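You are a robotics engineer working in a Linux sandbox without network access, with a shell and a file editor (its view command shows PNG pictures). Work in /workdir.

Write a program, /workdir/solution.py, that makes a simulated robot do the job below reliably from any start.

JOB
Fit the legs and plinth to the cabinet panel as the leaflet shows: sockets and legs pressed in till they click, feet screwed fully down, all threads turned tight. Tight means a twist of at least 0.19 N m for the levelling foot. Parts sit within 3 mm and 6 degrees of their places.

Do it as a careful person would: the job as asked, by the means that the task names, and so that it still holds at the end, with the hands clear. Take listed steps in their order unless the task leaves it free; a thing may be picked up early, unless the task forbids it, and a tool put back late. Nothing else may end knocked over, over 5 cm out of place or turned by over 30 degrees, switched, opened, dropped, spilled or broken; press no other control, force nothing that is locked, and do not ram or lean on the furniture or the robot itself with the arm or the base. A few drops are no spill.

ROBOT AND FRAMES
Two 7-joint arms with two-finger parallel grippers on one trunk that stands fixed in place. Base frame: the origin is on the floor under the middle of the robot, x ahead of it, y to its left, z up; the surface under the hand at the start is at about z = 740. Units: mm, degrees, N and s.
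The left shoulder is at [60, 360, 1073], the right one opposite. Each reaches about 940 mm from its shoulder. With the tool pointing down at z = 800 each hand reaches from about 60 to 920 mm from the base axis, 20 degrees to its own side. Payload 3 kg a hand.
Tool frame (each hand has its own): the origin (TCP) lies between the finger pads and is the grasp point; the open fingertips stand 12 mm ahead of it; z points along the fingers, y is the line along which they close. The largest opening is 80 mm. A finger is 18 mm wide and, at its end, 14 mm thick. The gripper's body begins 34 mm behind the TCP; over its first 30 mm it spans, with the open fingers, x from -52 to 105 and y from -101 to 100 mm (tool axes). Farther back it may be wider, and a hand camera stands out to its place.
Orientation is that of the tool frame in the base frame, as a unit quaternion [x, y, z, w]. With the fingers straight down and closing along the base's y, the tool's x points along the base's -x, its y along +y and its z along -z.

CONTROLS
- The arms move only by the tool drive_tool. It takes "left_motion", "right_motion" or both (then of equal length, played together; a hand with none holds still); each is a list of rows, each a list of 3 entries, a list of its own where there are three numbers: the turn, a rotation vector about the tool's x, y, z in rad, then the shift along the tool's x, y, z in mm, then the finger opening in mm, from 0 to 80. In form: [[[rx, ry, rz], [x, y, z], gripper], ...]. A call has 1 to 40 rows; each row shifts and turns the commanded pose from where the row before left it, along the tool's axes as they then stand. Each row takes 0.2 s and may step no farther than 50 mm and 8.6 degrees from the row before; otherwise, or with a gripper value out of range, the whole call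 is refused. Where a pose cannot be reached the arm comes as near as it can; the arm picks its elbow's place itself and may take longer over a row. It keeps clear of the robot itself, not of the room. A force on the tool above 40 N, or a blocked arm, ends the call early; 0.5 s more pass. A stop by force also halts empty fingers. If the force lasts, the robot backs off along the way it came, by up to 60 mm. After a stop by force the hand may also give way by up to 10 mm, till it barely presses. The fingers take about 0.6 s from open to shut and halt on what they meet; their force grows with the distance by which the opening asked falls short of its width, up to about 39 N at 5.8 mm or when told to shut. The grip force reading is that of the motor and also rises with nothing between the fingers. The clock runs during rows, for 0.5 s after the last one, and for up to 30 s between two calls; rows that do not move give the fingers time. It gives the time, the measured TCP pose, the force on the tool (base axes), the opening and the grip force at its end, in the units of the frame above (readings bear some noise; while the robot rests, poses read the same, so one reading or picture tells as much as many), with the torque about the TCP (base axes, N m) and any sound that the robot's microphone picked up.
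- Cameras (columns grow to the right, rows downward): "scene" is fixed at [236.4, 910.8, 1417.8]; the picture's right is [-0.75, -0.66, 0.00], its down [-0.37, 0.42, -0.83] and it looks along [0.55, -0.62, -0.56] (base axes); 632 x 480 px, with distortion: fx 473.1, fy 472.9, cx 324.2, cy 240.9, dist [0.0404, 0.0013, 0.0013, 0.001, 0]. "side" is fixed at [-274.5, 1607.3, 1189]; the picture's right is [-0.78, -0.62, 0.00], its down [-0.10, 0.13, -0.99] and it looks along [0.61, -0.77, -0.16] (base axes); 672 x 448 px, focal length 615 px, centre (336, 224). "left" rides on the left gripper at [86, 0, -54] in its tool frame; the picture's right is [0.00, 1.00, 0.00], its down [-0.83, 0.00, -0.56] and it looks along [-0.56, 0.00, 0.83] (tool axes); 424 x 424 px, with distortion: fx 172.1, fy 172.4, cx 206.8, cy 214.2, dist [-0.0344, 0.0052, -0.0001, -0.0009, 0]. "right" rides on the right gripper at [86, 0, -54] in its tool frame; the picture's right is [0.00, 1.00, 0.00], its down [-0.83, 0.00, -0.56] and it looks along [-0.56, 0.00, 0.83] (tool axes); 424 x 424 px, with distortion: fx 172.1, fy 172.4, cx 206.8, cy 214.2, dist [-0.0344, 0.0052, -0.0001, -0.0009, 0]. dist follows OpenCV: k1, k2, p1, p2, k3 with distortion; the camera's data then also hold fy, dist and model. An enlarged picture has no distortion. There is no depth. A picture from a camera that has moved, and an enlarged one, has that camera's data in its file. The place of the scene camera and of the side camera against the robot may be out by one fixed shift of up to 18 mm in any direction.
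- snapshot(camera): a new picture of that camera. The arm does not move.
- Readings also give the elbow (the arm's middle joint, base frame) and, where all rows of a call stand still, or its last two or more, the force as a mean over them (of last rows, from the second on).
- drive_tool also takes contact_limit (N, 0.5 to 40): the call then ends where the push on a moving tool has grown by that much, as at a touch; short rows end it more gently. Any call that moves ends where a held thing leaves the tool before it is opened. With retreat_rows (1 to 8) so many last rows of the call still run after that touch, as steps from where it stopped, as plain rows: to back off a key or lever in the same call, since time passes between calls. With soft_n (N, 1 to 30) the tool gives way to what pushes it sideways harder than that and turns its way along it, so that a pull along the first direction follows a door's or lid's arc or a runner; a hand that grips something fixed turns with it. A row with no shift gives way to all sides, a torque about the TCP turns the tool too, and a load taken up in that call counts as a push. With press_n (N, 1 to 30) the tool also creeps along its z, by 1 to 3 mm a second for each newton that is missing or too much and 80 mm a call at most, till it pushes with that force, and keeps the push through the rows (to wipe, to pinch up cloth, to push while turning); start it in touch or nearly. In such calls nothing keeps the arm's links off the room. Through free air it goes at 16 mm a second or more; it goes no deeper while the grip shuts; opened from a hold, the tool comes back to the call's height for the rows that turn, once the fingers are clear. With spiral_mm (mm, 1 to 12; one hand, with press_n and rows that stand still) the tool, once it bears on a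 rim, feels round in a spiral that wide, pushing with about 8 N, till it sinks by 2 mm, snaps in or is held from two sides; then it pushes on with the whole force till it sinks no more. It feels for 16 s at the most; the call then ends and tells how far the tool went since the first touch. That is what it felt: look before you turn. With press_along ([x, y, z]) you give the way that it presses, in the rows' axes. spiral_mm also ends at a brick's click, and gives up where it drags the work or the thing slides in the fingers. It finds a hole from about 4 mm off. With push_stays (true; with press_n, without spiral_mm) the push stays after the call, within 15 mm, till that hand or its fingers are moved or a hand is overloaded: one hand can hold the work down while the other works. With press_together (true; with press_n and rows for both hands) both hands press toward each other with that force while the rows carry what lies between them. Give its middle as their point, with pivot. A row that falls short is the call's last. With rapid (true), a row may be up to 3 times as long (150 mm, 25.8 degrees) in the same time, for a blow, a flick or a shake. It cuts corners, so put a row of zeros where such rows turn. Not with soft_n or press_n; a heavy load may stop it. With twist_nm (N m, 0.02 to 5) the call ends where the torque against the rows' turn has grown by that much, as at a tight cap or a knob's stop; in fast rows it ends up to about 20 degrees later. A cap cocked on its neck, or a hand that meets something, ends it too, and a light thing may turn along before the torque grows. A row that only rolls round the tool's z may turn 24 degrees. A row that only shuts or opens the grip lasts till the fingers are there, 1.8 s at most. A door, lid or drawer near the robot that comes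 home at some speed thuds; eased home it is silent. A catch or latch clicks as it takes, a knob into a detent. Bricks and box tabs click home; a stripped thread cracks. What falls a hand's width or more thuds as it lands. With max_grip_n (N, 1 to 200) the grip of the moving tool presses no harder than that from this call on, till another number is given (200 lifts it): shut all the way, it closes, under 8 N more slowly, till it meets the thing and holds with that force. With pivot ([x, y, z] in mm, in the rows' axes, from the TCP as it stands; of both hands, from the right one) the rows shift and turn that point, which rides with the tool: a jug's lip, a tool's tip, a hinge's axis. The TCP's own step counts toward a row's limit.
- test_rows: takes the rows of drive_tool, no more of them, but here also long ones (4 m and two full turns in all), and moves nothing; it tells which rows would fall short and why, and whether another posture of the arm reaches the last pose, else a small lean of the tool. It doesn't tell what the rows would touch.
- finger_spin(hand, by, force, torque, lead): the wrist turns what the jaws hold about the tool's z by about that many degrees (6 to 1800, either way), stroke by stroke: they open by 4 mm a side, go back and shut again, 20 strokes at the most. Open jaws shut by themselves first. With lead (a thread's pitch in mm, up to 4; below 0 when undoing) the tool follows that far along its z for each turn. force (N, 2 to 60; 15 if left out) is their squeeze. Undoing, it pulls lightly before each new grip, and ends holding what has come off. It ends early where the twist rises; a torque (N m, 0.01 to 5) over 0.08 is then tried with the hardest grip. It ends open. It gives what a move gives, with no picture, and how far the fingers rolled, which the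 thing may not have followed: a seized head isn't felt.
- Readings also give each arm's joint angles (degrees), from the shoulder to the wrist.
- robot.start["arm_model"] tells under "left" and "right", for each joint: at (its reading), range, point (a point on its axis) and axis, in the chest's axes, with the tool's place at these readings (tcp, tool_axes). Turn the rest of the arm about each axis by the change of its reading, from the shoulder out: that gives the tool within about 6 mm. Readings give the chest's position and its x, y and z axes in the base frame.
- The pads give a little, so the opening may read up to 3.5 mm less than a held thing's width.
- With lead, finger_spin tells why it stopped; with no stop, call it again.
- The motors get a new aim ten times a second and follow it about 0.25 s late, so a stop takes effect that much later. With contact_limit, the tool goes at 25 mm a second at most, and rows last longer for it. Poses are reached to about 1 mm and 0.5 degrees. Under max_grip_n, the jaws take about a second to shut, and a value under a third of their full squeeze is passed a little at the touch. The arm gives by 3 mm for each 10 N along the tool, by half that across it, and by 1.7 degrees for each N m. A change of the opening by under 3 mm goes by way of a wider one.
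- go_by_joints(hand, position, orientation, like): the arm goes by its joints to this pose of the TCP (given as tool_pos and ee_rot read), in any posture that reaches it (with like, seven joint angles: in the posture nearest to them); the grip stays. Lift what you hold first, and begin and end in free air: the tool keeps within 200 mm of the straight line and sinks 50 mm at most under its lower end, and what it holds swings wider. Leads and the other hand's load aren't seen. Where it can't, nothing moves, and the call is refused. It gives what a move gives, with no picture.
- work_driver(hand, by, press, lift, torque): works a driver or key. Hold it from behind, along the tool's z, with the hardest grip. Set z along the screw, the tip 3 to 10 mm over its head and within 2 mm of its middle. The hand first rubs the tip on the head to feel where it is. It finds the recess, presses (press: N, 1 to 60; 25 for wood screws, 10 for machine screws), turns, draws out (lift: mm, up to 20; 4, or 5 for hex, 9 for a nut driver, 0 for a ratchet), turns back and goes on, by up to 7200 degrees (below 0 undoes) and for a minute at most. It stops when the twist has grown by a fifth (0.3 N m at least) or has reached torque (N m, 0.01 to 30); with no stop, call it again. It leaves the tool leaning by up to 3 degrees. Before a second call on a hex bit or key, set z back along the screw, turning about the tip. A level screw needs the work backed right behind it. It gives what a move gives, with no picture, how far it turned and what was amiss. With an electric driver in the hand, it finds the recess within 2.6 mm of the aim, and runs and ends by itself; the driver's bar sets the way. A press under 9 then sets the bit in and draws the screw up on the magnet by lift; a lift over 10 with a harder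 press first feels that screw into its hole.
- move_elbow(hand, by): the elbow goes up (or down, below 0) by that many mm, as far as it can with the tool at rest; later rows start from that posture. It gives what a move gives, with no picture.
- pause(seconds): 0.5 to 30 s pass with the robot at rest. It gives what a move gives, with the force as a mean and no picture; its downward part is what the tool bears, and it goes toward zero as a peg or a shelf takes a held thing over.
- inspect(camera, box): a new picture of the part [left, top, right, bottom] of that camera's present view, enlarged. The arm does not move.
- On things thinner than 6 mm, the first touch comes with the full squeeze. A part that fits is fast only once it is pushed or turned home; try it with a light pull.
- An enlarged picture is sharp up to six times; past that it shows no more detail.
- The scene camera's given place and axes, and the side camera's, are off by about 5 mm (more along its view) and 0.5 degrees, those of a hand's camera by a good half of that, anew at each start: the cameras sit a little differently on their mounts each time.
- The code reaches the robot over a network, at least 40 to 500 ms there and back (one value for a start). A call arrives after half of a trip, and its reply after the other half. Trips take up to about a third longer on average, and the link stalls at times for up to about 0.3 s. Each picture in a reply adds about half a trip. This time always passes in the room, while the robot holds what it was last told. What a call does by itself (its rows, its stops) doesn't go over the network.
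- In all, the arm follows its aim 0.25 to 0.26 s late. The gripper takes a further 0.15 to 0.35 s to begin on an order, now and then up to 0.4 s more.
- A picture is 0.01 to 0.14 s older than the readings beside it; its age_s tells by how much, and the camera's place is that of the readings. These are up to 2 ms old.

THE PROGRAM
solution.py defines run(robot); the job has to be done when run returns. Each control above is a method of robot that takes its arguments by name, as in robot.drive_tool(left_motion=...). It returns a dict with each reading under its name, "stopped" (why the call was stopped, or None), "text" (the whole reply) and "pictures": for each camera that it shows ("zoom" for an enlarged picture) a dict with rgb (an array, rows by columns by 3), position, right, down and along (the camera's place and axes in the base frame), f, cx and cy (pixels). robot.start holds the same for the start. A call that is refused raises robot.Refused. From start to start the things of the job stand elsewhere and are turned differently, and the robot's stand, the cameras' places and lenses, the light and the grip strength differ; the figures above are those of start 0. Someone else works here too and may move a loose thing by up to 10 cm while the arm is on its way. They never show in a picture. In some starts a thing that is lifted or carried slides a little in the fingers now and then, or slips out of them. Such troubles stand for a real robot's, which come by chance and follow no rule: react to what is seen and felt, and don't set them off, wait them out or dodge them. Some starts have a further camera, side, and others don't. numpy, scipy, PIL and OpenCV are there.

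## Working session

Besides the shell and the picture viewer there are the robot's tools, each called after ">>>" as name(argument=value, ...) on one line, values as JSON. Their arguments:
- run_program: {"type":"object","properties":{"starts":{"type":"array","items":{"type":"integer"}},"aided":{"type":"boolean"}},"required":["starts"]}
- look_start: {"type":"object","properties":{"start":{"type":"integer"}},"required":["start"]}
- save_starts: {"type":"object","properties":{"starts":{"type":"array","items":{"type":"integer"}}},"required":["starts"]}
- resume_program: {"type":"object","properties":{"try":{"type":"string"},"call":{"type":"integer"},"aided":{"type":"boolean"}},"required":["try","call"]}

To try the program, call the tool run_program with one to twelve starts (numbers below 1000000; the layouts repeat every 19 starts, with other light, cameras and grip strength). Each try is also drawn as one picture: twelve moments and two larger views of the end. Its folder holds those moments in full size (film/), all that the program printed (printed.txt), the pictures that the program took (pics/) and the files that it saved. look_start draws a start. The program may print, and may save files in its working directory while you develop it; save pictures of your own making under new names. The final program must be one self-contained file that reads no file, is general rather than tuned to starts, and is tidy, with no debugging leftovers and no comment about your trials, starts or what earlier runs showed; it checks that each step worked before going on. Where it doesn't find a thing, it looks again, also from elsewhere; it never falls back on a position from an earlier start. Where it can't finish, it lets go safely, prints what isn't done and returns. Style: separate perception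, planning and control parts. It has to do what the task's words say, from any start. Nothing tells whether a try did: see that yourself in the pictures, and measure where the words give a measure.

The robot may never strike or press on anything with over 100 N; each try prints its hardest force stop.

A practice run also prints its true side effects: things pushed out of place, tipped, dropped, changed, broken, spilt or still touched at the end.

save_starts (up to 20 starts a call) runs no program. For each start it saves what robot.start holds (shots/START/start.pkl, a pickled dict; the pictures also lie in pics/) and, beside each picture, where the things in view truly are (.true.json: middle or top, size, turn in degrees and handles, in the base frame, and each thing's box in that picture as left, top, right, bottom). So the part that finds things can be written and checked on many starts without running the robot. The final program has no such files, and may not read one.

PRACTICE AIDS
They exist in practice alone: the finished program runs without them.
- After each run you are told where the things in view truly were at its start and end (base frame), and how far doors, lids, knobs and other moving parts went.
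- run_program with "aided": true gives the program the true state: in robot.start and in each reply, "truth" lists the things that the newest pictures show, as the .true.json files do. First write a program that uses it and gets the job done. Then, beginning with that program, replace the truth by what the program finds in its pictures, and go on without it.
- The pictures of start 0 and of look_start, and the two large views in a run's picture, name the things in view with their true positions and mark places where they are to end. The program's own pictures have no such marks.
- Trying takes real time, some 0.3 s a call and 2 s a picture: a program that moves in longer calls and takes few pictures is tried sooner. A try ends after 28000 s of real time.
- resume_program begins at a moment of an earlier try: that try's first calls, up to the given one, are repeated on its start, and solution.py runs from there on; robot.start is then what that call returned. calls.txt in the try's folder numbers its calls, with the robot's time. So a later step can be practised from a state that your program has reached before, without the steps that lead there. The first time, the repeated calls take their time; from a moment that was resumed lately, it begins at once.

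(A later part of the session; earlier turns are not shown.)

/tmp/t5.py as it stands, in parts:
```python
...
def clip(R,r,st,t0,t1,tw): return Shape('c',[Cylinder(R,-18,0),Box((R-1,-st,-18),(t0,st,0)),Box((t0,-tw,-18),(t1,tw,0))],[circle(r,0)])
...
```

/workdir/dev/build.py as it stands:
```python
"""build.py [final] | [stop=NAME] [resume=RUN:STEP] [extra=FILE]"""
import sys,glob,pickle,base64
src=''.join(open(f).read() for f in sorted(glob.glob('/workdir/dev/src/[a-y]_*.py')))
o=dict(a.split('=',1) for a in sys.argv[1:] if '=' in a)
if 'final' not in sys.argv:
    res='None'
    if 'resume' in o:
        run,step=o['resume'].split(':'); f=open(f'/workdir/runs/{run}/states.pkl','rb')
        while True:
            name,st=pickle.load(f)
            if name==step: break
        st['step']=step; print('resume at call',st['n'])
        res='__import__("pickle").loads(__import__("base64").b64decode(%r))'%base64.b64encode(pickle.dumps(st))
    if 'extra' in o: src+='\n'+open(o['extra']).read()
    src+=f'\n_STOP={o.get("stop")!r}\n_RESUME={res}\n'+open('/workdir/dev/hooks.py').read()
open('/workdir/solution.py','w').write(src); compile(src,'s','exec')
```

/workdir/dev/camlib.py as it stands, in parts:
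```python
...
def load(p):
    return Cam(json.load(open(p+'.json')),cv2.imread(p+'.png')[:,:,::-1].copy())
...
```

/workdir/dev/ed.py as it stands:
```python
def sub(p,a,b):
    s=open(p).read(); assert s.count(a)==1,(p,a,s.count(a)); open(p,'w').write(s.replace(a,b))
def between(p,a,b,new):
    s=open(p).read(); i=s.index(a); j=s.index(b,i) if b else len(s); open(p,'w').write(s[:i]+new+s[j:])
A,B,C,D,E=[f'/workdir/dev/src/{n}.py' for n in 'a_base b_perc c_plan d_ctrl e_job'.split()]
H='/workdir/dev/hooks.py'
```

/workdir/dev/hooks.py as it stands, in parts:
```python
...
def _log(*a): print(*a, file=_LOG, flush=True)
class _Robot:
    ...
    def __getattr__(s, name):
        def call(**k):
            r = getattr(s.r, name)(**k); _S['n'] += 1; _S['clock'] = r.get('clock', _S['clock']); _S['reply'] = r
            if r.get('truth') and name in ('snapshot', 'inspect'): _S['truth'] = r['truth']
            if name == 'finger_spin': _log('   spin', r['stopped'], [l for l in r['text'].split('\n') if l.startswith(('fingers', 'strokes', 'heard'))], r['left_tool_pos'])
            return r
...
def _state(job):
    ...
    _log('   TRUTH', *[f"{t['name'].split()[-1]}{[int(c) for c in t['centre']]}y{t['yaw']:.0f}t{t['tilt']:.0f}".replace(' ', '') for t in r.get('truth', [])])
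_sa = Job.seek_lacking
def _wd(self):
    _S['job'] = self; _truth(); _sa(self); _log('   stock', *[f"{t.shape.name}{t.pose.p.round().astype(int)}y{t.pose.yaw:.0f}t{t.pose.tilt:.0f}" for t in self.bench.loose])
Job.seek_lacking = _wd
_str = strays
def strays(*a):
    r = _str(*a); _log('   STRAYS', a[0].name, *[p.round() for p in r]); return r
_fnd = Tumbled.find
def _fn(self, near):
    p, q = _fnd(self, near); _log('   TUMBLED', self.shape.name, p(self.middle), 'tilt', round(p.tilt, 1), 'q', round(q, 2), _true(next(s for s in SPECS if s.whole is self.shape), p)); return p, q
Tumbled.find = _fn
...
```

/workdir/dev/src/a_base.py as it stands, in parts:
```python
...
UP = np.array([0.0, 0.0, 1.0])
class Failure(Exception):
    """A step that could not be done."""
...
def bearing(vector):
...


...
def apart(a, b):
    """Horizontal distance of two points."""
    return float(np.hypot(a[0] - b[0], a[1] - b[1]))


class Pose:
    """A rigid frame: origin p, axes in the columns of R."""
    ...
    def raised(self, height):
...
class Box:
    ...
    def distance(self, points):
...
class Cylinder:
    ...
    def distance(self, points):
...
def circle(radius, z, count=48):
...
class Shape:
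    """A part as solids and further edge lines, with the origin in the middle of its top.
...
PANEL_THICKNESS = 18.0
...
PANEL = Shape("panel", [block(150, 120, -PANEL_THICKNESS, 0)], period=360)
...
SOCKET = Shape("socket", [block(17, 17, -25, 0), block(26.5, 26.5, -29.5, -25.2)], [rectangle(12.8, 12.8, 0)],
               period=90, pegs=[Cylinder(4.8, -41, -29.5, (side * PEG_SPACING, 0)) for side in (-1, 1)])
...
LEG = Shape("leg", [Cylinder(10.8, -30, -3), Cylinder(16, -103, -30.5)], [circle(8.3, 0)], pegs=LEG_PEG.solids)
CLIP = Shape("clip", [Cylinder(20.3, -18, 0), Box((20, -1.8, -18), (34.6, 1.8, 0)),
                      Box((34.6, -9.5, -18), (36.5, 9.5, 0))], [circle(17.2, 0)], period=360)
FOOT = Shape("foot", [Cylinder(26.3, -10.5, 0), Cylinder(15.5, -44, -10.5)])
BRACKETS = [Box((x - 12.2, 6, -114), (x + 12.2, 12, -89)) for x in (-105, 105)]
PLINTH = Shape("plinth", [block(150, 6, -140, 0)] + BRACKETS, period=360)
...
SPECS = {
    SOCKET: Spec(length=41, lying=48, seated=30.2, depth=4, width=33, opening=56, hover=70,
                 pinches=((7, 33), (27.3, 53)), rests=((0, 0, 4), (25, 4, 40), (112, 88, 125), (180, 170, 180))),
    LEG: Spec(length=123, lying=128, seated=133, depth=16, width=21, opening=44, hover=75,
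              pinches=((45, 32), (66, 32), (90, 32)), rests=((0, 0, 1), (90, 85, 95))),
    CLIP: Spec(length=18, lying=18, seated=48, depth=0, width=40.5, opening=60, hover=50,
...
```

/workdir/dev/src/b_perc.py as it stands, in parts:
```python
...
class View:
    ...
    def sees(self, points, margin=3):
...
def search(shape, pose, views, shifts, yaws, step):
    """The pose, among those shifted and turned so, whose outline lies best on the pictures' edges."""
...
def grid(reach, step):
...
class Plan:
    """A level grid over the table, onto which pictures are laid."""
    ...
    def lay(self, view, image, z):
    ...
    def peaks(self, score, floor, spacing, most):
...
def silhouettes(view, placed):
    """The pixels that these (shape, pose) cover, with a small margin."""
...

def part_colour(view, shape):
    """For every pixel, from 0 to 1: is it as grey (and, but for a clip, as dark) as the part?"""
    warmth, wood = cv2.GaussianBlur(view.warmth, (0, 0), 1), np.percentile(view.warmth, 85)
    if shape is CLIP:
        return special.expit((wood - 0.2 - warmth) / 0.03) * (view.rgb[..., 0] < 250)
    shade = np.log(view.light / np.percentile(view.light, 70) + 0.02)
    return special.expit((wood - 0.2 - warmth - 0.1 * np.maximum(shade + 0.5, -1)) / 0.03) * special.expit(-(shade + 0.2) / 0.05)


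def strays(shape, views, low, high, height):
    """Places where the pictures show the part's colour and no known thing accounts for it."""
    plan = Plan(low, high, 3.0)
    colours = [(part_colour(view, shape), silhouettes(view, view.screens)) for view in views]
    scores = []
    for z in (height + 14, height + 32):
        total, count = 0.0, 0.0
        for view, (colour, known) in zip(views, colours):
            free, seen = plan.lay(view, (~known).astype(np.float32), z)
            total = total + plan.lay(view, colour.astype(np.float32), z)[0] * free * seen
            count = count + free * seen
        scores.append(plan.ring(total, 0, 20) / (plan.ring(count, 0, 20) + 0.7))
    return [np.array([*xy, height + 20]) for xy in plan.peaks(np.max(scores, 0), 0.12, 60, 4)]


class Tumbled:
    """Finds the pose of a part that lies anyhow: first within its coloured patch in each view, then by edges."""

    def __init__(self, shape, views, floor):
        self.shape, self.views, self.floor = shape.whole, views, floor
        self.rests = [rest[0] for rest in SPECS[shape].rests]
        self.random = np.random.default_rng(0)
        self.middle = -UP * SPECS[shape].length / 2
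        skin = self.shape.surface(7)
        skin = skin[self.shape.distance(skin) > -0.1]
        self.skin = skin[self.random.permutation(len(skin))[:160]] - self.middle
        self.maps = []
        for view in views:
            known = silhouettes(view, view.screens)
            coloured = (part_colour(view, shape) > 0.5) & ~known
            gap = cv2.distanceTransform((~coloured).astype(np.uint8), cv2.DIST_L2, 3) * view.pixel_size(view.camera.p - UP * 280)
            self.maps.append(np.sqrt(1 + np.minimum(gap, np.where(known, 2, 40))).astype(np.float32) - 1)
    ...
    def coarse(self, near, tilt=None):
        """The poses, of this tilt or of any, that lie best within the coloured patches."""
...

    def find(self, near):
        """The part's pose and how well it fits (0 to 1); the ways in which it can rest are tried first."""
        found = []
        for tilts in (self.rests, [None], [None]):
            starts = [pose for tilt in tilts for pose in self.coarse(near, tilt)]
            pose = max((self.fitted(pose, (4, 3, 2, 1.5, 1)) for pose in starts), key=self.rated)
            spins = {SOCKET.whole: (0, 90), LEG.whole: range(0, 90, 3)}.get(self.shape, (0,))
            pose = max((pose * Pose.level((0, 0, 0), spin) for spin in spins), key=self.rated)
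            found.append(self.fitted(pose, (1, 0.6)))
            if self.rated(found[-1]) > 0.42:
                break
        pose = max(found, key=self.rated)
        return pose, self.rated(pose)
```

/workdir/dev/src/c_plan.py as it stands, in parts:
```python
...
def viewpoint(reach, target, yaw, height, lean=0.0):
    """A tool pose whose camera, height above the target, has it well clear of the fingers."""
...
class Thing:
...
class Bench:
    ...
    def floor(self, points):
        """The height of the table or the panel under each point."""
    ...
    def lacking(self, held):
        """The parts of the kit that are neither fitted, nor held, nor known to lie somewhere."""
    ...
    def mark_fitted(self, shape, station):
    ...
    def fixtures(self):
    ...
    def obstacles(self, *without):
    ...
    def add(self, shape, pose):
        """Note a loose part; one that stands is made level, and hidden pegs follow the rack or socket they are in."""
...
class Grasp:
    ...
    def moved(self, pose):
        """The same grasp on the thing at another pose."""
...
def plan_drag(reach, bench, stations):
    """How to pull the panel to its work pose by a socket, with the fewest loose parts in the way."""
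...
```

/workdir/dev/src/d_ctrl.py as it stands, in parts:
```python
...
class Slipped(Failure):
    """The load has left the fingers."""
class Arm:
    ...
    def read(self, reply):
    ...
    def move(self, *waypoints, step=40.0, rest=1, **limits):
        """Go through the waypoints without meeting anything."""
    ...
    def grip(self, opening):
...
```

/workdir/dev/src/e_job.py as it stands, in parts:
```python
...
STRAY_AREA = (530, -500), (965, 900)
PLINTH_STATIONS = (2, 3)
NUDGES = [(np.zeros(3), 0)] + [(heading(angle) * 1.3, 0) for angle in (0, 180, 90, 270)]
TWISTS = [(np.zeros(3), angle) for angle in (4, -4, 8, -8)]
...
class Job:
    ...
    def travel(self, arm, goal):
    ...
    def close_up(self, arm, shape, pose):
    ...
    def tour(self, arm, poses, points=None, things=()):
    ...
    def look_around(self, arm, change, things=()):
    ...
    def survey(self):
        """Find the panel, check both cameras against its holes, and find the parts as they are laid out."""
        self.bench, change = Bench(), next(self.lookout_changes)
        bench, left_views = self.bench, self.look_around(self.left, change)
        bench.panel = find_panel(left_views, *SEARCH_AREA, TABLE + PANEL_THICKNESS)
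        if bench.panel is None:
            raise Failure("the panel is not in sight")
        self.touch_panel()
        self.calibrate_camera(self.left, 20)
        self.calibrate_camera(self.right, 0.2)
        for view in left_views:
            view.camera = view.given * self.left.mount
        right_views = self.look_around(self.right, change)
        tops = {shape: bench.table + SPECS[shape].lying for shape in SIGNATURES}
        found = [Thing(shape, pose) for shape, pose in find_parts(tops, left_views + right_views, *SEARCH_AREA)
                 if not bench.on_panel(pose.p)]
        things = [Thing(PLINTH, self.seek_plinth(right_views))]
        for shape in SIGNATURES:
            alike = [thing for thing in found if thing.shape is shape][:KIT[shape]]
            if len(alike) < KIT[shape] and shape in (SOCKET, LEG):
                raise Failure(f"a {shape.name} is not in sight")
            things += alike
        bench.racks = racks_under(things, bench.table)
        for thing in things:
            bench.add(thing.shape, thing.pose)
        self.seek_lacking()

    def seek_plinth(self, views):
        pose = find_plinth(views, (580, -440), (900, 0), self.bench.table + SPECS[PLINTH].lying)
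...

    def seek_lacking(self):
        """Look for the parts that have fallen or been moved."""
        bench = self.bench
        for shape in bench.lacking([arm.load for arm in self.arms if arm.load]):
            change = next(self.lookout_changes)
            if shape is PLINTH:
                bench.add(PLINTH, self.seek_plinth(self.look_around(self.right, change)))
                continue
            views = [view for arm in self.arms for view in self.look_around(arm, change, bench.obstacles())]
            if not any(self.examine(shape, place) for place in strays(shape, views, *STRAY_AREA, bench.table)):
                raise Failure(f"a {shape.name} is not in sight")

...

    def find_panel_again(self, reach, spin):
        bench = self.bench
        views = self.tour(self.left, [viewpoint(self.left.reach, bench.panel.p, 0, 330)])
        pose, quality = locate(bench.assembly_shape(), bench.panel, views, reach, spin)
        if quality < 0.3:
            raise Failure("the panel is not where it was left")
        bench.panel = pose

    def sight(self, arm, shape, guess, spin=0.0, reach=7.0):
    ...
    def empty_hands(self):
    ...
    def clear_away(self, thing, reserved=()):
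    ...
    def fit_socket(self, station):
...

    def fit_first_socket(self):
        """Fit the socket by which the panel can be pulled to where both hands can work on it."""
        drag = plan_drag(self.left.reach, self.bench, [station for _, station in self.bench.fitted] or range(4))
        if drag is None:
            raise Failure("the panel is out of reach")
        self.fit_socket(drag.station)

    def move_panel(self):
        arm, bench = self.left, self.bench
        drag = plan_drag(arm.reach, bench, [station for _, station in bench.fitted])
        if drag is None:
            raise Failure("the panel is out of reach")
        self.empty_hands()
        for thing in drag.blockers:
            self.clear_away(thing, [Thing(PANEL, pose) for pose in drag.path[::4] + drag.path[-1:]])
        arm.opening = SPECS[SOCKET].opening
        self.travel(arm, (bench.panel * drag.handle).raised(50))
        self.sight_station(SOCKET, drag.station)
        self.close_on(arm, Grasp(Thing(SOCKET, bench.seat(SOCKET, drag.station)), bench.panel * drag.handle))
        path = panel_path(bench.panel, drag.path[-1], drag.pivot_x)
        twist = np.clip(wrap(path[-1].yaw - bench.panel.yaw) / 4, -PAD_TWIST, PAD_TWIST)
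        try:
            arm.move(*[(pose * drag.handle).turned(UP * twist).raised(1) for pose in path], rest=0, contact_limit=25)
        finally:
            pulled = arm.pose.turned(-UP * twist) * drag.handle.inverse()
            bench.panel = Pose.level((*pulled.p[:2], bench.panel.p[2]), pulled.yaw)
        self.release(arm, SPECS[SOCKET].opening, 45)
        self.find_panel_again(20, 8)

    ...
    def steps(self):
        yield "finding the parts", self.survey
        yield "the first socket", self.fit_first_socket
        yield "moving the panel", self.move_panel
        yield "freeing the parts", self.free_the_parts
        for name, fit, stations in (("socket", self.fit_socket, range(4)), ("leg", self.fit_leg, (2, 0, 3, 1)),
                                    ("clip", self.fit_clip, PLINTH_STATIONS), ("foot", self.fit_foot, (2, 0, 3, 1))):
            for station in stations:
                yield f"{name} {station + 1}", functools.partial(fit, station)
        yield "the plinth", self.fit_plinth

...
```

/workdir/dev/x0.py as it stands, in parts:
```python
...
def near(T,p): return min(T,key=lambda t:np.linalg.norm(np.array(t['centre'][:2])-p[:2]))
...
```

```bash
cd /workdir && cat > /tmp/e.py <<'E'
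exec(open('/workdir/dev/ed.py').read())
sub(A,'''FOOT = Shape("foot",''','''CLIP_RING = Shape("ring", CLIP.solids[:1], CLIP.lines)
FOOT = Shape("foot",''')
between(B,'def part_colour','class Tumbled','''def part_colour(view, shape):
    """For every pixel, from 0 to 1: is it as grey (and, but for a clip, as dark) as the part?"""
    greyness = np.percentile(view.warmth, 85) - 0.2 - cv2.GaussianBlur(view.warmth, (0, 0), 1)
    if shape is CLIP:
        glaring_wood = (view.rgb[..., 0] >= 250) & (view.rgb[..., 2] < 225)
        return special.expit(greyness / 0.03) * ~glaring_wood
    shade = np.log(view.light / np.percentile(view.light, 70) + 0.02)
    darkness = special.expit(-(shade + 0.2) / 0.05)
    return special.expit((greyness - 0.1 * np.maximum(shade + 0.5, -1)) / 0.03) * darkness


def is_there(shape, pose, views):
    """Whether the part shows at this pose; None if no view has that place in sight."""
    scores = [search(shape, pose, [view], grid(3, 1), (0,), 1.0)[1] for view in views
              if view.sees(pose(shape.points)).mean() > 0.7]
    return max(scores) > 0.35 if scores else None


def strays(shape, views, low, high, panel):
    """Places where the pictures show a small patch of the part's colour that no known thing accounts for."""
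    plan, table = Plan(np.subtract(low, 60), np.add(high, 60), 3.0), panel.p[2] - PANEL_THICKNESS
    alike = [(PANEL, panel)] if shape is CLIP else []
    colours = [(part_colour(view, shape), silhouettes(view, view.screens + alike)) for view in views]
    scores = []
    for z in (table + 14, table + 32):
        total, count = 0.0, 0.0
        for view, (colour, known) in zip(views, colours):
            free, seen = plan.lay(view, (~known).astype(np.float32), z)
            total = total + plan.lay(view, colour.astype(np.float32), z)[0] * free * seen
            count = count + free * seen
        patch, surround = (plan.ring(total, *ring) / (plan.ring(count, *ring) + 0.7) for ring in ((0, 20), (50, 65)))
        scores.append(patch - 2 * surround)
    inside = ((plan.xy >= low) & (plan.xy <= high)).all(2)
    places = [np.array([*xy, table + 20]) for xy in plan.peaks(np.max(scores, 0) * inside, 0.2, 60, 3)]
    if shape is CLIP:
        ring, score = search(CLIP_RING, panel.raised(SPECS[CLIP].length), views, grid(160, 2.5), (0,), 2.0)
        places.insert(0 if score > 0.3 else len(places), ring.p)
    return places


''')
sub(B,'''    def find(self, near):
        """The part's pose and how well it fits (0 to 1); the ways in which it can rest are tried first."""
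        found = []
        for tilts in (self.rests, [None], [None]):
            starts = [pose for tilt in tilts for pose in self.coarse(near, tilt)]
''','''    def lying_flat(self, near):
        """The best pose by edges alone, for a clip, whose colour is much like the panel's."""
        guess = Pose((*near[:2], self.floor(near) + SPECS[CLIP].length))
        ring, _ = search(CLIP_RING, guess, self.views, grid(30, 1.5), (0,), 1.5)
        return search(CLIP, ring, self.views, grid(1, 1), range(0, 360, 3), 1.0)[0]

    def find(self, near):
        """The part's pose and how well it fits (0 to 1); the ways in which it can rest are tried first."""
        found = []
        for tilts in (self.rests, [None], [None]):
            starts = [pose for tilt in tilts for pose in self.coarse(near, tilt)]
            starts += [self.lying_flat(near)] if self.shape is CLIP else []
''')
between(E,'    def seek_lacking','    def find_panel_again','''    def lacking(self):
        return self.bench.lacking([arm.load for arm in self.arms if arm.load])

    def take_stock(self):
        """Look round, forget the parts that have left their places, and find those that have fallen or been moved."""
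        bench, change = self.bench, next(self.lookout_changes)
        views = [view for arm in self.arms for view in self.look_around(arm, change, bench.fixtures())]
        bench.loose = [thing for thing in bench.loose
                       if thing.shape is PLINTH or is_there(thing.shape, thing.pose, views) is not False]
        for view in views:
            view.screens += [(thing.shape, thing.pose) for thing in bench.loose]
        for shape in self.lacking():
            if shape is PLINTH:
                bench.add(PLINTH, self.seek_plinth(views))
            elif any(self.examine(shape, place) for place in strays(shape, views, *STRAY_AREA, bench.panel)):
                for view in views:
                    view.screens.append((shape, bench.loose[-1].pose))
            elif not self.seek_on_legs(shape):
                raise Failure(f"a {shape.name} is not in sight")

    def seek_on_legs(self, shape):
        """See whether a clip or a foot has fallen onto a leg."""
        bench, arm = self.bench, self.left
        for station in {CLIP: PLINTH_STATIONS, FOOT: LEG_ORDER}.get(shape, ()):
            if (LEG, station) in bench.fitted and (shape, station) not in bench.fitted:
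                seat = bench.seat(shape, station)
                self.travel(arm, viewpoint(arm.reach, seat.p, bench.seat(CLIP, station).yaw + 180, 210, 10))
                view = self.close_up(arm, shape, seat)
                heights = np.outer(np.arange(0, 22 if shape is FOOT else 2, 1.0), UP)
                if search(shape, seat, [view], (grid(1.5, 0.5)[:, None] + heights).reshape(-1, 3), (0,), 1.0)[1] > 0.35:
                    bench.mark_fitted(shape, station)
                    return True
        return False

    def examine(self, shape, place):
        """Look at a place from three sides; if such a part lies there, note how."""
        bench, length = self.bench, SPECS[shape].length
        arm = min(self.arms, key=lambda arm: apart(place, arm.reach.shoulder))
        outward, radius = bearing(place - arm.reach.shoulder), 40 + length / 2
        space = place + np.vstack([circle(radius, -20, 8), circle(0.7 * radius, 35, 8), UP * length])
        if not arm.load:
            arm.opening = 80.0
        poses = [viewpoint(arm.reach, place, outward + side, 220, 22) for side in (-80, 0, 80)]
        pose, quality = Tumbled(shape, self.tour(arm, poses, space, bench.obstacles()), bench.floor).find(place)
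        if quality < 0.28 or any(thing.distance(Thing(shape, pose).middle) < 0 for thing in bench.loose):
            return False
        bench.add(shape, pose)
        return True

''')
sub(E,'''            bench.add(thing.shape, thing.pose)
        self.seek_lacking()
''','''            bench.add(thing.shape, thing.pose)
        if self.lacking():
            self.take_stock()
''')
sub(E,'''                        self.seek_lacking()
''','''                        self.take_stock()
''')
sub(E,'PLINTH_STATIONS = (2, 3)\n','PLINTH_STATIONS, LEG_ORDER = (2, 3), (2, 0, 3, 1)\n')
sub(E,'''(("socket", self.fit_socket, range(4)), ("leg", self.fit_leg, (2, 0, 3, 1)),
                                    ("clip", self.fit_clip, PLINTH_STATIONS), ("foot", self.fit_foot, (2, 0, 3, 1))):''',
'''(("socket", self.fit_socket, range(4)), ("leg", self.fit_leg, LEG_ORDER),
                                    ("clip", self.fit_clip, PLINTH_STATIONS), ("foot", self.fit_foot, LEG_ORDER)):''')
between(E,'    def fit_first_socket','        arm.opening = SPECS[SOCKET].opening','''    def way_for_panel(self):
        drag = plan_drag(self.left.reach, self.bench, [station for _, station in self.bench.fitted] or range(4))
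        if drag is None:
            raise Failure("the panel is out of reach")
        return drag

    def fit_first_socket(self):
        """Fit the socket by which the panel can be pulled to where both hands can work on it."""
        self.fit_socket(self.way_for_panel().station)

    def move_panel(self):
        arm, bench, drag = self.left, self.bench, self.way_for_panel()
        self.empty_hands()
        for thing in drag.blockers:
            self.clear_away(thing, [Thing(PANEL, pose) for pose in drag.path[::4] + drag.path[-1:]])
        self.take_stock()
        drag = self.way_for_panel()
        if drag.blockers:
            raise Failure("a part lies in the panel's way")
''')
sub(H,'''_sa = Job.seek_lacking''','''_sa = Job.take_stock''')
sub(H,'''Job.seek_lacking = _wd''','''Job.take_stock = _wd''')
sub(H,'''    r = _str(*a); _log(''','''    r = _str(*a); _dump('strays', a[0], a[1]); _log(''')
sub(H,'''    p, q = _fnd(self, near); _log(''','''    p, q = _fnd(self, near); _dump('tumbled', next(s for s in SPECS if s.whole is self.shape), self.views, near=near); _log(''')
sub(H,'''_str = strays
''','''_DUMP = open('views.pkl', 'wb')
def _dump(kind, shape, views, **more):
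    V = [dict(png=cv2.imencode('.png', v.rgb.astype(np.uint8))[1], given=(v.given.p, v.given.R), cam=(v.camera.p, v.camera.R), f=v.focal, c=v.centre, dist=v.dist, tool=(v.screens[0][1].p, v.screens[0][1].R), screens=[(s.name, x.p, x.R) for s, x in v.screens[1:]]) for v in views]
    _pickle.dump(dict(kind=kind, n=_S['n'], shape=shape.name, views=V, state=_state(_S['job']), truth=_S.get('all'), **more), _DUMP); _DUMP.flush()
_str = strays
''')
sub(H,'''_S['n'] += 1
    _log('   TRUTH',''','''_S['n'] += 1; _S['all'] = r.get('truth', [])
    _log('   TRUTH',''')
E
python /tmp/e.py && cat > dev/x_slip.py <<'E'


# fault injection: let go of loads part way through a carry
_DROPS = dict(socket=0.10, leg=0.10, clip=0.55, foot=0.22, plinth=0.0)
_MOST = dict(socket=1, leg=1, clip=3, foot=2, plinth=0)
_carry0 = Job.carry
_RNG = []
def _carry(self, arm, goal):
    if not _RNG: _RNG.append(np.random.default_rng(int(self.left.lens.rgb.sum())))
    rng, name = _RNG[0], arm.load.shape.name
    if _MOST[name] > 0 and rng.random() < _DROPS[name]:
        _MOST[name] -= 1
        route = self.route(arm, goal); k = int(np.clip(rng.uniform(0.15, 1.15) * len(route), 1, len(route)))
        arm.move(*route[:k], step=32, rest=0, contact_limit=4)
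        _log('   DROP', name, (arm.pose * arm.load.pose).p, k, len(route))
        w = arm.width; arm.load = None; arm.grip(min(80, w + 8)); arm.aim = arm.pose
        raise Slipped(f"the {name} was let go")
    return _carry0(self, arm, goal)
Job.carry = _carry
E
python dev/build.py extra=dev/x_slip.py
```

```text
(no output)
```

>>> run_program(starts=[124,125,126,127,128,129], aided=true)

```text
start 124: the program ran to its end; ended at 2509 s after 906 calls; force stops 0; side effects: none; picture: runs/028_start124/film.png
truly, at the start (base frame, mm): cabinet bottom panel middle [778.0, 227.0, 749.0], turned -85.0 degrees; plinth clip middle [592.0, -29.0, 749.0], turned -65.0 degrees; plinth clip middle [623.0, -126.0, 749.0], turned -97.0 degrees; cabinet plinth middle [732.0, -207.0, 816.0], turned -90.0 degrees; leg socket middle [611.0, 430.0, 767.0], turned -90.0 degrees; leg tube middle [613.0, 530.0, 806.0], turned -90.0 degrees; levelling foot middle [707.0, 19.0, 762.0], turned -78.0 degrees; leg socket middle [695.0, 430.0, 767.0], turned -90.0 degrees; leg tube middle [689.0, 530.0, 806.0], turned -90.0 degrees; levelling foot middle [720.0, -139.0, 762.0], turned -95.0 degrees; leg socket middle [779.0, 430.0, 767.0], turned -90.0 degrees; leg tube middle [765.0, 530.0, 806.0], turned -90.0 degrees; levelling foot middle [868.0, -50.0, 762.0], turned -76.0 degrees; leg socket middle [863.0, 430.0, 767.0], turned -90.0 degrees; leg tube middle [841.0, 530.0, 806.0], turned -90.0 degrees; levelling foot middle [742.0, -61.0, 762.0], turned -93.0 degrees
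truly, at the end (base frame, mm): cabinet bottom panel middle [685.0, 181.0, 749.0], turned -176.0 degrees; plinth clip middle [795.0, 120.0, 798.0], turned -84.0 degrees; plinth clip middle [580.0, 106.0, 797.0], turned -130.0 degrees; cabinet plinth middle [694.0, 80.0, 828.0], turned -86.0 degrees; leg socket middle [794.0, 127.0, 768.0], turned 4.0 degrees; leg tube middle [794.0, 128.0, 830.0], turned -86.0 degrees; levelling foot middle [794.0, 129.0, 886.0], turned -99.0 degrees; leg socket middle [784.0, 269.0, 768.0], turned -176.0 degrees; leg tube middle [784.0, 269.0, 830.0], turned -86.0 degrees; levelling foot middle [585.0, 111.0, 885.0], turned 1.0 degrees; leg socket middle [575.0, 253.0, 768.0], turned -176.0 degrees; leg tube middle [585.0, 111.0, 830.0], turned -86.0 degrees; levelling foot middle [575.0, 253.0, 886.0], turned -33.0 degrees; leg socket middle [585.0, 111.0, 768.0], turned -176.0 degrees; leg tube middle [575.0, 253.0, 830.0], turned -86.0 degrees; levelling foot middle [783.0, 269.0, 886.0], turned -49.0 degrees
the first socket: the socket was let go
leg 2: the fingers did not close on the leg
clip 4: the clip was let go
clip 4: the clip was let go
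clip 4: the clip was let go
foot 1: the foot was let go
foot 4: the foot was let go
the plinth: the plinth did not stay in its place
the plinth: the clip is not where it was expected
the plinth: the clip is not where it was expected
the plinth: the clip is not where it was expected
the plinth: the clip is not where it was expected
the plinth: the clip is not where it was expected
Not done: the plinth

start 125: the program ran to its end; ended at 2026 s after 688 calls; force stops 0; side effects: none; picture: runs/028_start125/film.png
truly, at the start (base frame, mm): cabinet bottom panel middle [759.0, 192.0, 749.0], turned -76.0 degrees; plinth clip middle [614.0, -32.0, 749.0], turned -105.0 degrees; plinth clip middle [611.0, -141.0, 749.0], turned -91.0 degrees; cabinet plinth middle [732.0, -207.0, 816.0], turned -90.0 degrees; leg socket middle [611.0, 430.0, 767.0], turned -90.0 degrees; leg tube middle [613.0, 530.0, 806.0], turned -90.0 degrees; levelling foot middle [701.0, -37.0, 762.0], turned -83.0 degrees; leg socket middle [695.0, 430.0, 767.0], turned -90.0 degrees; leg tube middle [689.0, 530.0, 806.0], turned -90.0 degrees; levelling foot middle [686.0, -133.0, 762.0], turned -73.0 degrees; leg socket middle [779.0, 430.0, 767.0], turned -90.0 degrees; leg tube middle [765.0, 530.0, 806.0], turned -90.0 degrees; levelling foot middle [793.0, -32.0, 762.0], turned -93.0 degrees; leg socket middle [863.0, 430.0, 767.0], turned -90.0 degrees; leg tube middle [841.0, 530.0, 806.0], turned -90.0 degrees; levelling foot middle [878.0, -143.0, 762.0], turned -88.0 degrees
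truly, at the end (base frame, mm): cabinet bottom panel middle [689.0, 196.0, 749.0], turned 178.0 degrees; plinth clip middle [791.0, 122.0, 797.0], turned -92.0 degrees; plinth clip middle [582.0, 131.0, 797.0], turned -92.0 degrees; cabinet plinth middle [685.0, 94.0, 828.0], turned -92.0 degrees; leg socket middle [791.0, 130.0, 768.0], turned -2.0 degrees; leg tube middle [791.0, 130.0, 830.0], turned -92.0 degrees; levelling foot middle [791.0, 130.0, 885.0], turned -33.0 degrees; leg socket middle [797.0, 272.0, 768.0], turned 178.0 degrees; leg tube middle [797.0, 272.0, 830.0], turned -93.0 degrees; levelling foot middle [797.0, 271.0, 885.0], turned 59.0 degrees; leg socket middle [587.0, 280.0, 768.0], turned 178.0 degrees; leg tube middle [582.0, 138.0, 830.0], turned -5.0 degrees; levelling foot middle [582.0, 138.0, 886.0], turned -57.0 degrees; leg socket middle [582.0, 138.0, 768.0], turned 178.0 degrees; leg tube middle [587.0, 280.0, 830.0], turned -92.0 degrees; levelling foot middle [587.0, 280.0, 886.0], turned -47.0 degrees
leg 4: the leg was let go
clip 4: the clip was let go
foot 1: the foot is not where it was expected
foot 4: the foot was let go
foot 2: the foot was let go
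All parts are fitted.

start 126: the program ran to its end; ended at 1831 s after 620 calls; force stops 0; side effects: none; picture: runs/028_start126/film.png
truly, at the start (base frame, mm): cabinet bottom panel middle [795.0, 231.0, 749.0], turned -90.0 degrees; plinth clip middle [604.0, 92.0, 749.0], turned -90.0 degrees; plinth clip middle [606.0, -17.0, 749.0], turned -93.0 degrees; cabinet plinth middle [732.0, -207.0, 816.0], turned -90.0 degrees; leg socket middle [611.0, 430.0, 767.0], turned -90.0 degrees; leg tube middle [613.0, 530.0, 806.0], turned -90.0 degrees; levelling foot middle [705.0, -19.0, 762.0], turned -91.0 degrees; leg socket middle [695.0, 430.0, 767.0], turned -90.0 degrees; leg tube middle [689.0, 530.0, 806.0], turned -90.0 degrees; levelling foot middle [713.0, -123.0, 762.0], turned -111.0 degrees; leg socket middle [779.0, 430.0, 767.0], turned -90.0 degrees; leg tube middle [765.0, 530.0, 806.0], turned -90.0 degrees; levelling foot middle [842.0, 23.0, 762.0], turned -93.0 degrees; leg socket middle [863.0, 430.0, 767.0], turned -90.0 degrees; leg tube middle [841.0, 530.0, 806.0], turned -90.0 degrees; levelling foot middle [873.0, -63.0, 762.0], turned -86.0 degrees
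truly, at the end (base frame, mm): cabinet bottom panel middle [692.0, 197.0, 749.0], turned -180.0 degrees; plinth clip middle [798.0, 129.0, 797.0], turned -92.0 degrees; plinth clip middle [588.0, 128.0, 797.0], turned -92.0 degrees; cabinet plinth middle [691.0, 96.0, 828.0], turned -90.0 degrees; leg socket middle [797.0, 278.0, 768.0], turned 0.0 degrees; leg tube middle [798.0, 136.0, 830.0], turned -91.0 degrees; levelling foot middle [798.0, 278.0, 885.0], turned -56.0 degrees; leg socket middle [587.0, 277.0, 768.0], turned 0.0 degrees; leg tube middle [797.0, 278.0, 830.0], turned -89.0 degrees; levelling foot middle [589.0, 136.0, 886.0], turned -46.0 degrees; leg socket middle [798.0, 136.0, 768.0], turned -180.0 degrees; leg tube middle [588.0, 136.0, 830.0], turned -90.0 degrees; levelling foot middle [798.0, 136.0, 885.0], turned -135.0 degrees; leg socket middle [588.0, 135.0, 768.0], turned -180.0 degrees; leg tube middle [587.0, 277.0, 830.0], turned -90.0 degrees; levelling foot middle [587.0, 277.0, 885.0], turned -50.0 degrees
the first socket: the socket was let go
the first socket: the socket did not go in
moving the panel: the clip was let go
All parts are fitted.

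start 127: the program ran to its end; ended at 1854 s after 617 calls; force stops 0; side effects: none; picture: runs/028_start127/film.png
truly, at the start (base frame, mm): cabinet bottom panel middle [762.0, 216.0, 749.0], turned -85.0 degrees; plinth clip middle [605.0, -16.0, 749.0], turned -84.0 degrees; plinth clip middle [599.0, -135.0, 749.0], turned -78.0 degrees; cabinet plinth middle [732.0, -207.0, 816.0], turned -90.0 degrees; leg socket middle [611.0, 430.0, 767.0], turned -90.0 degrees; leg tube middle [613.0, 530.0, 806.0], turned -90.0 degrees; levelling foot middle [710.0, -21.0, 762.0], turned -101.0 degrees; leg socket middle [695.0, 430.0, 767.0], turned -90.0 degrees; leg tube middle [689.0, 530.0, 806.0], turned -90.0 degrees; levelling foot middle [700.0, -132.0, 762.0], turned -111.0 degrees; leg socket middle [779.0, 430.0, 767.0], turned -90.0 degrees; leg tube middle [765.0, 530.0, 806.0], turned -90.0 degrees; levelling foot middle [869.0, 2.0, 762.0], turned -112.0 degrees; leg socket middle [863.0, 430.0, 767.0], turned -90.0 degrees; leg tube middle [841.0, 530.0, 806.0], turned -90.0 degrees; levelling foot middle [803.0, -144.0, 762.0], turned -116.0 degrees
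truly, at the end (base frame, mm): cabinet bottom panel middle [694.0, 190.0, 749.0], turned 177.0 degrees; plinth clip middle [796.0, 114.0, 797.0], turned -93.0 degrees; plinth clip middle [586.0, 125.0, 797.0], turned -93.0 degrees; cabinet plinth middle [689.0, 87.0, 828.0], turned -93.0 degrees; leg socket middle [586.0, 133.0, 768.0], turned -3.0 degrees; leg tube middle [796.0, 123.0, 830.0], turned -91.0 degrees; levelling foot middle [802.0, 265.0, 885.0], turned -69.0 degrees; leg socket middle [803.0, 265.0, 768.0], turned 177.0 degrees; leg tube middle [802.0, 265.0, 830.0], turned -92.0 degrees; levelling foot middle [587.0, 133.0, 885.0], turned -17.0 degrees; leg socket middle [593.0, 275.0, 768.0], turned 177.0 degrees; leg tube middle [586.0, 133.0, 830.0], turned -92.0 degrees; levelling foot middle [796.0, 123.0, 885.0], turned -172.0 degrees; leg socket middle [796.0, 123.0, 768.0], turned 177.0 degrees; leg tube middle [593.0, 275.0, 830.0], turned 88.0 degrees; levelling foot middle [594.0, 275.0, 886.0], turned -8.0 degrees
the first socket: the socket was let go
leg 2: the leg was let go
clip 4: the clip was let go
foot 4: the foot was let go
All parts are fitted.

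start 128: the program ran to its end; ended at 1760 s after 601 calls; force stops 0; side effects: none; picture: runs/028_start128/film.png
truly, at the start (base frame, mm): cabinet bottom panel middle [797.0, 216.0, 749.0], turned -93.0 degrees; plinth clip middle [595.0, -13.0, 749.0], turned -115.0 degrees; plinth clip middle [644.0, -128.0, 749.0], turned -87.0 degrees; cabinet plinth middle [732.0, -207.0, 816.0], turned -90.0 degrees; leg socket middle [611.0, 430.0, 767.0], turned -90.0 degrees; leg tube middle [613.0, 530.0, 806.0], turned -90.0 degrees; levelling foot middle [700.0, -38.0, 762.0], turned -105.0 degrees; leg socket middle [695.0, 430.0, 767.0], turned -90.0 degrees; leg tube middle [689.0, 530.0, 806.0], turned -90.0 degrees; levelling foot middle [716.0, -115.0, 762.0], turned -91.0 degrees; leg socket middle [779.0, 430.0, 767.0], turned -90.0 degrees; leg tube middle [765.0, 530.0, 806.0], turned -90.0 degrees; levelling foot middle [816.0, -35.0, 762.0], turned -102.0 degrees; leg socket middle [863.0, 430.0, 767.0], turned -90.0 degrees; leg tube middle [841.0, 530.0, 806.0], turned -90.0 degrees; levelling foot middle [810.0, -124.0, 762.0], turned -96.0 degrees
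truly, at the end (base frame, mm): cabinet bottom panel middle [691.0, 192.0, 749.0], turned 179.0 degrees; plinth clip middle [795.0, 121.0, 798.0], turned -90.0 degrees; plinth clip middle [585.0, 126.0, 797.0], turned -90.0 degrees; cabinet plinth middle [690.0, 91.0, 828.0], turned -91.0 degrees; leg socket middle [585.0, 133.0, 768.0], turned -1.0 degrees; leg tube middle [795.0, 129.0, 830.0], turned -92.0 degrees; levelling foot middle [795.0, 129.0, 886.0], turned -69.0 degrees; leg socket middle [798.0, 270.0, 768.0], turned 179.0 degrees; leg tube middle [798.0, 270.0, 830.0], turned -91.0 degrees; levelling foot middle [798.0, 270.0, 886.0], turned -58.0 degrees; leg socket middle [589.0, 275.0, 768.0], turned 179.0 degrees; leg tube middle [585.0, 133.0, 830.0], turned -91.0 degrees; levelling foot middle [585.0, 133.0, 886.0], turned -67.0 degrees; leg socket middle [795.0, 128.0, 768.0], turned 179.0 degrees; leg tube middle [589.0, 275.0, 830.0], turned -92.0 degrees; levelling foot middle [589.0, 275.0, 885.0], turned -53.0 degrees
the first socket: the socket was let go
clip 4: the clip was let go
foot 2: the foot was let go
All parts are fitted.

start 129: the program ran to its end; ended at 2049 s after 647 calls; force stops 1, the hardest at 40 N; side effects: none; picture: runs/028_start129/film.png
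truly, at the start (base frame, mm): cabinet bottom panel middle [775.0, 194.0, 749.0], turned -77.0 degrees; plinth clip middle [595.0, -29.0, 749.0], turned -94.0 degrees; plinth clip middle [614.0, -126.0, 749.0], turned -100.0 degrees; cabinet plinth middle [732.0, -207.0, 816.0], turned -90.0 degrees; leg socket middle [611.0, 430.0, 767.0], turned -90.0 degrees; leg tube middle [613.0, 530.0, 806.0], turned -90.0 degrees; levelling foot middle [680.0, -28.0, 762.0], turned -95.0 degrees; leg socket middle [695.0, 430.0, 767.0], turned -90.0 degrees; leg tube middle [689.0, 530.0, 806.0], turned -90.0 degrees; levelling foot middle [698.0, -112.0, 762.0], turned -83.0 degrees; leg socket middle [779.0, 430.0, 767.0], turned -90.0 degrees; leg tube middle [765.0, 530.0, 806.0], turned -90.0 degrees; levelling foot middle [805.0, -35.0, 762.0], turned -70.0 degrees; leg socket middle [863.0, 430.0, 767.0], turned -90.0 degrees; leg tube middle [841.0, 530.0, 806.0], turned -90.0 degrees; levelling foot middle [892.0, -73.0, 762.0], turned -119.0 degrees
truly, at the end (base frame, mm): cabinet bottom panel middle [692.0, 197.0, 749.0], turned 179.0 degrees; plinth clip middle [796.0, 124.0, 797.0], turned -92.0 degrees; plinth clip middle [586.0, 130.0, 797.0], turned -92.0 degrees; cabinet plinth middle [690.0, 95.0, 828.0], turned -92.0 degrees; leg socket middle [800.0, 274.0, 768.0], turned 179.0 degrees; leg tube middle [796.0, 132.0, 830.0], turned -91.0 degrees; levelling foot middle [796.0, 132.0, 885.0], turned -60.0 degrees; leg socket middle [589.0, 279.0, 768.0], turned -1.0 degrees; leg tube middle [800.0, 274.0, 830.0], turned -91.0 degrees; levelling foot middle [800.0, 274.0, 885.0], turned -34.0 degrees; leg socket middle [796.0, 132.0, 768.0], turned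 179.0 degrees; leg tube middle [587.0, 137.0, 830.0], turned -92.0 degrees; levelling foot middle [587.0, 138.0, 886.0], turned 14.0 degrees; leg socket middle [586.0, 137.0, 768.0], turned 179.0 degrees; leg tube middle [589.0, 279.0, 830.0], turned -91.0 degrees; levelling foot middle [589.0, 279.0, 886.0], turned -84.0 degrees
the first socket: the socket was let go
leg 2: the leg was let go
foot 4: the foot was let go
foot 2: the foot was let go
All parts are fitted.
```

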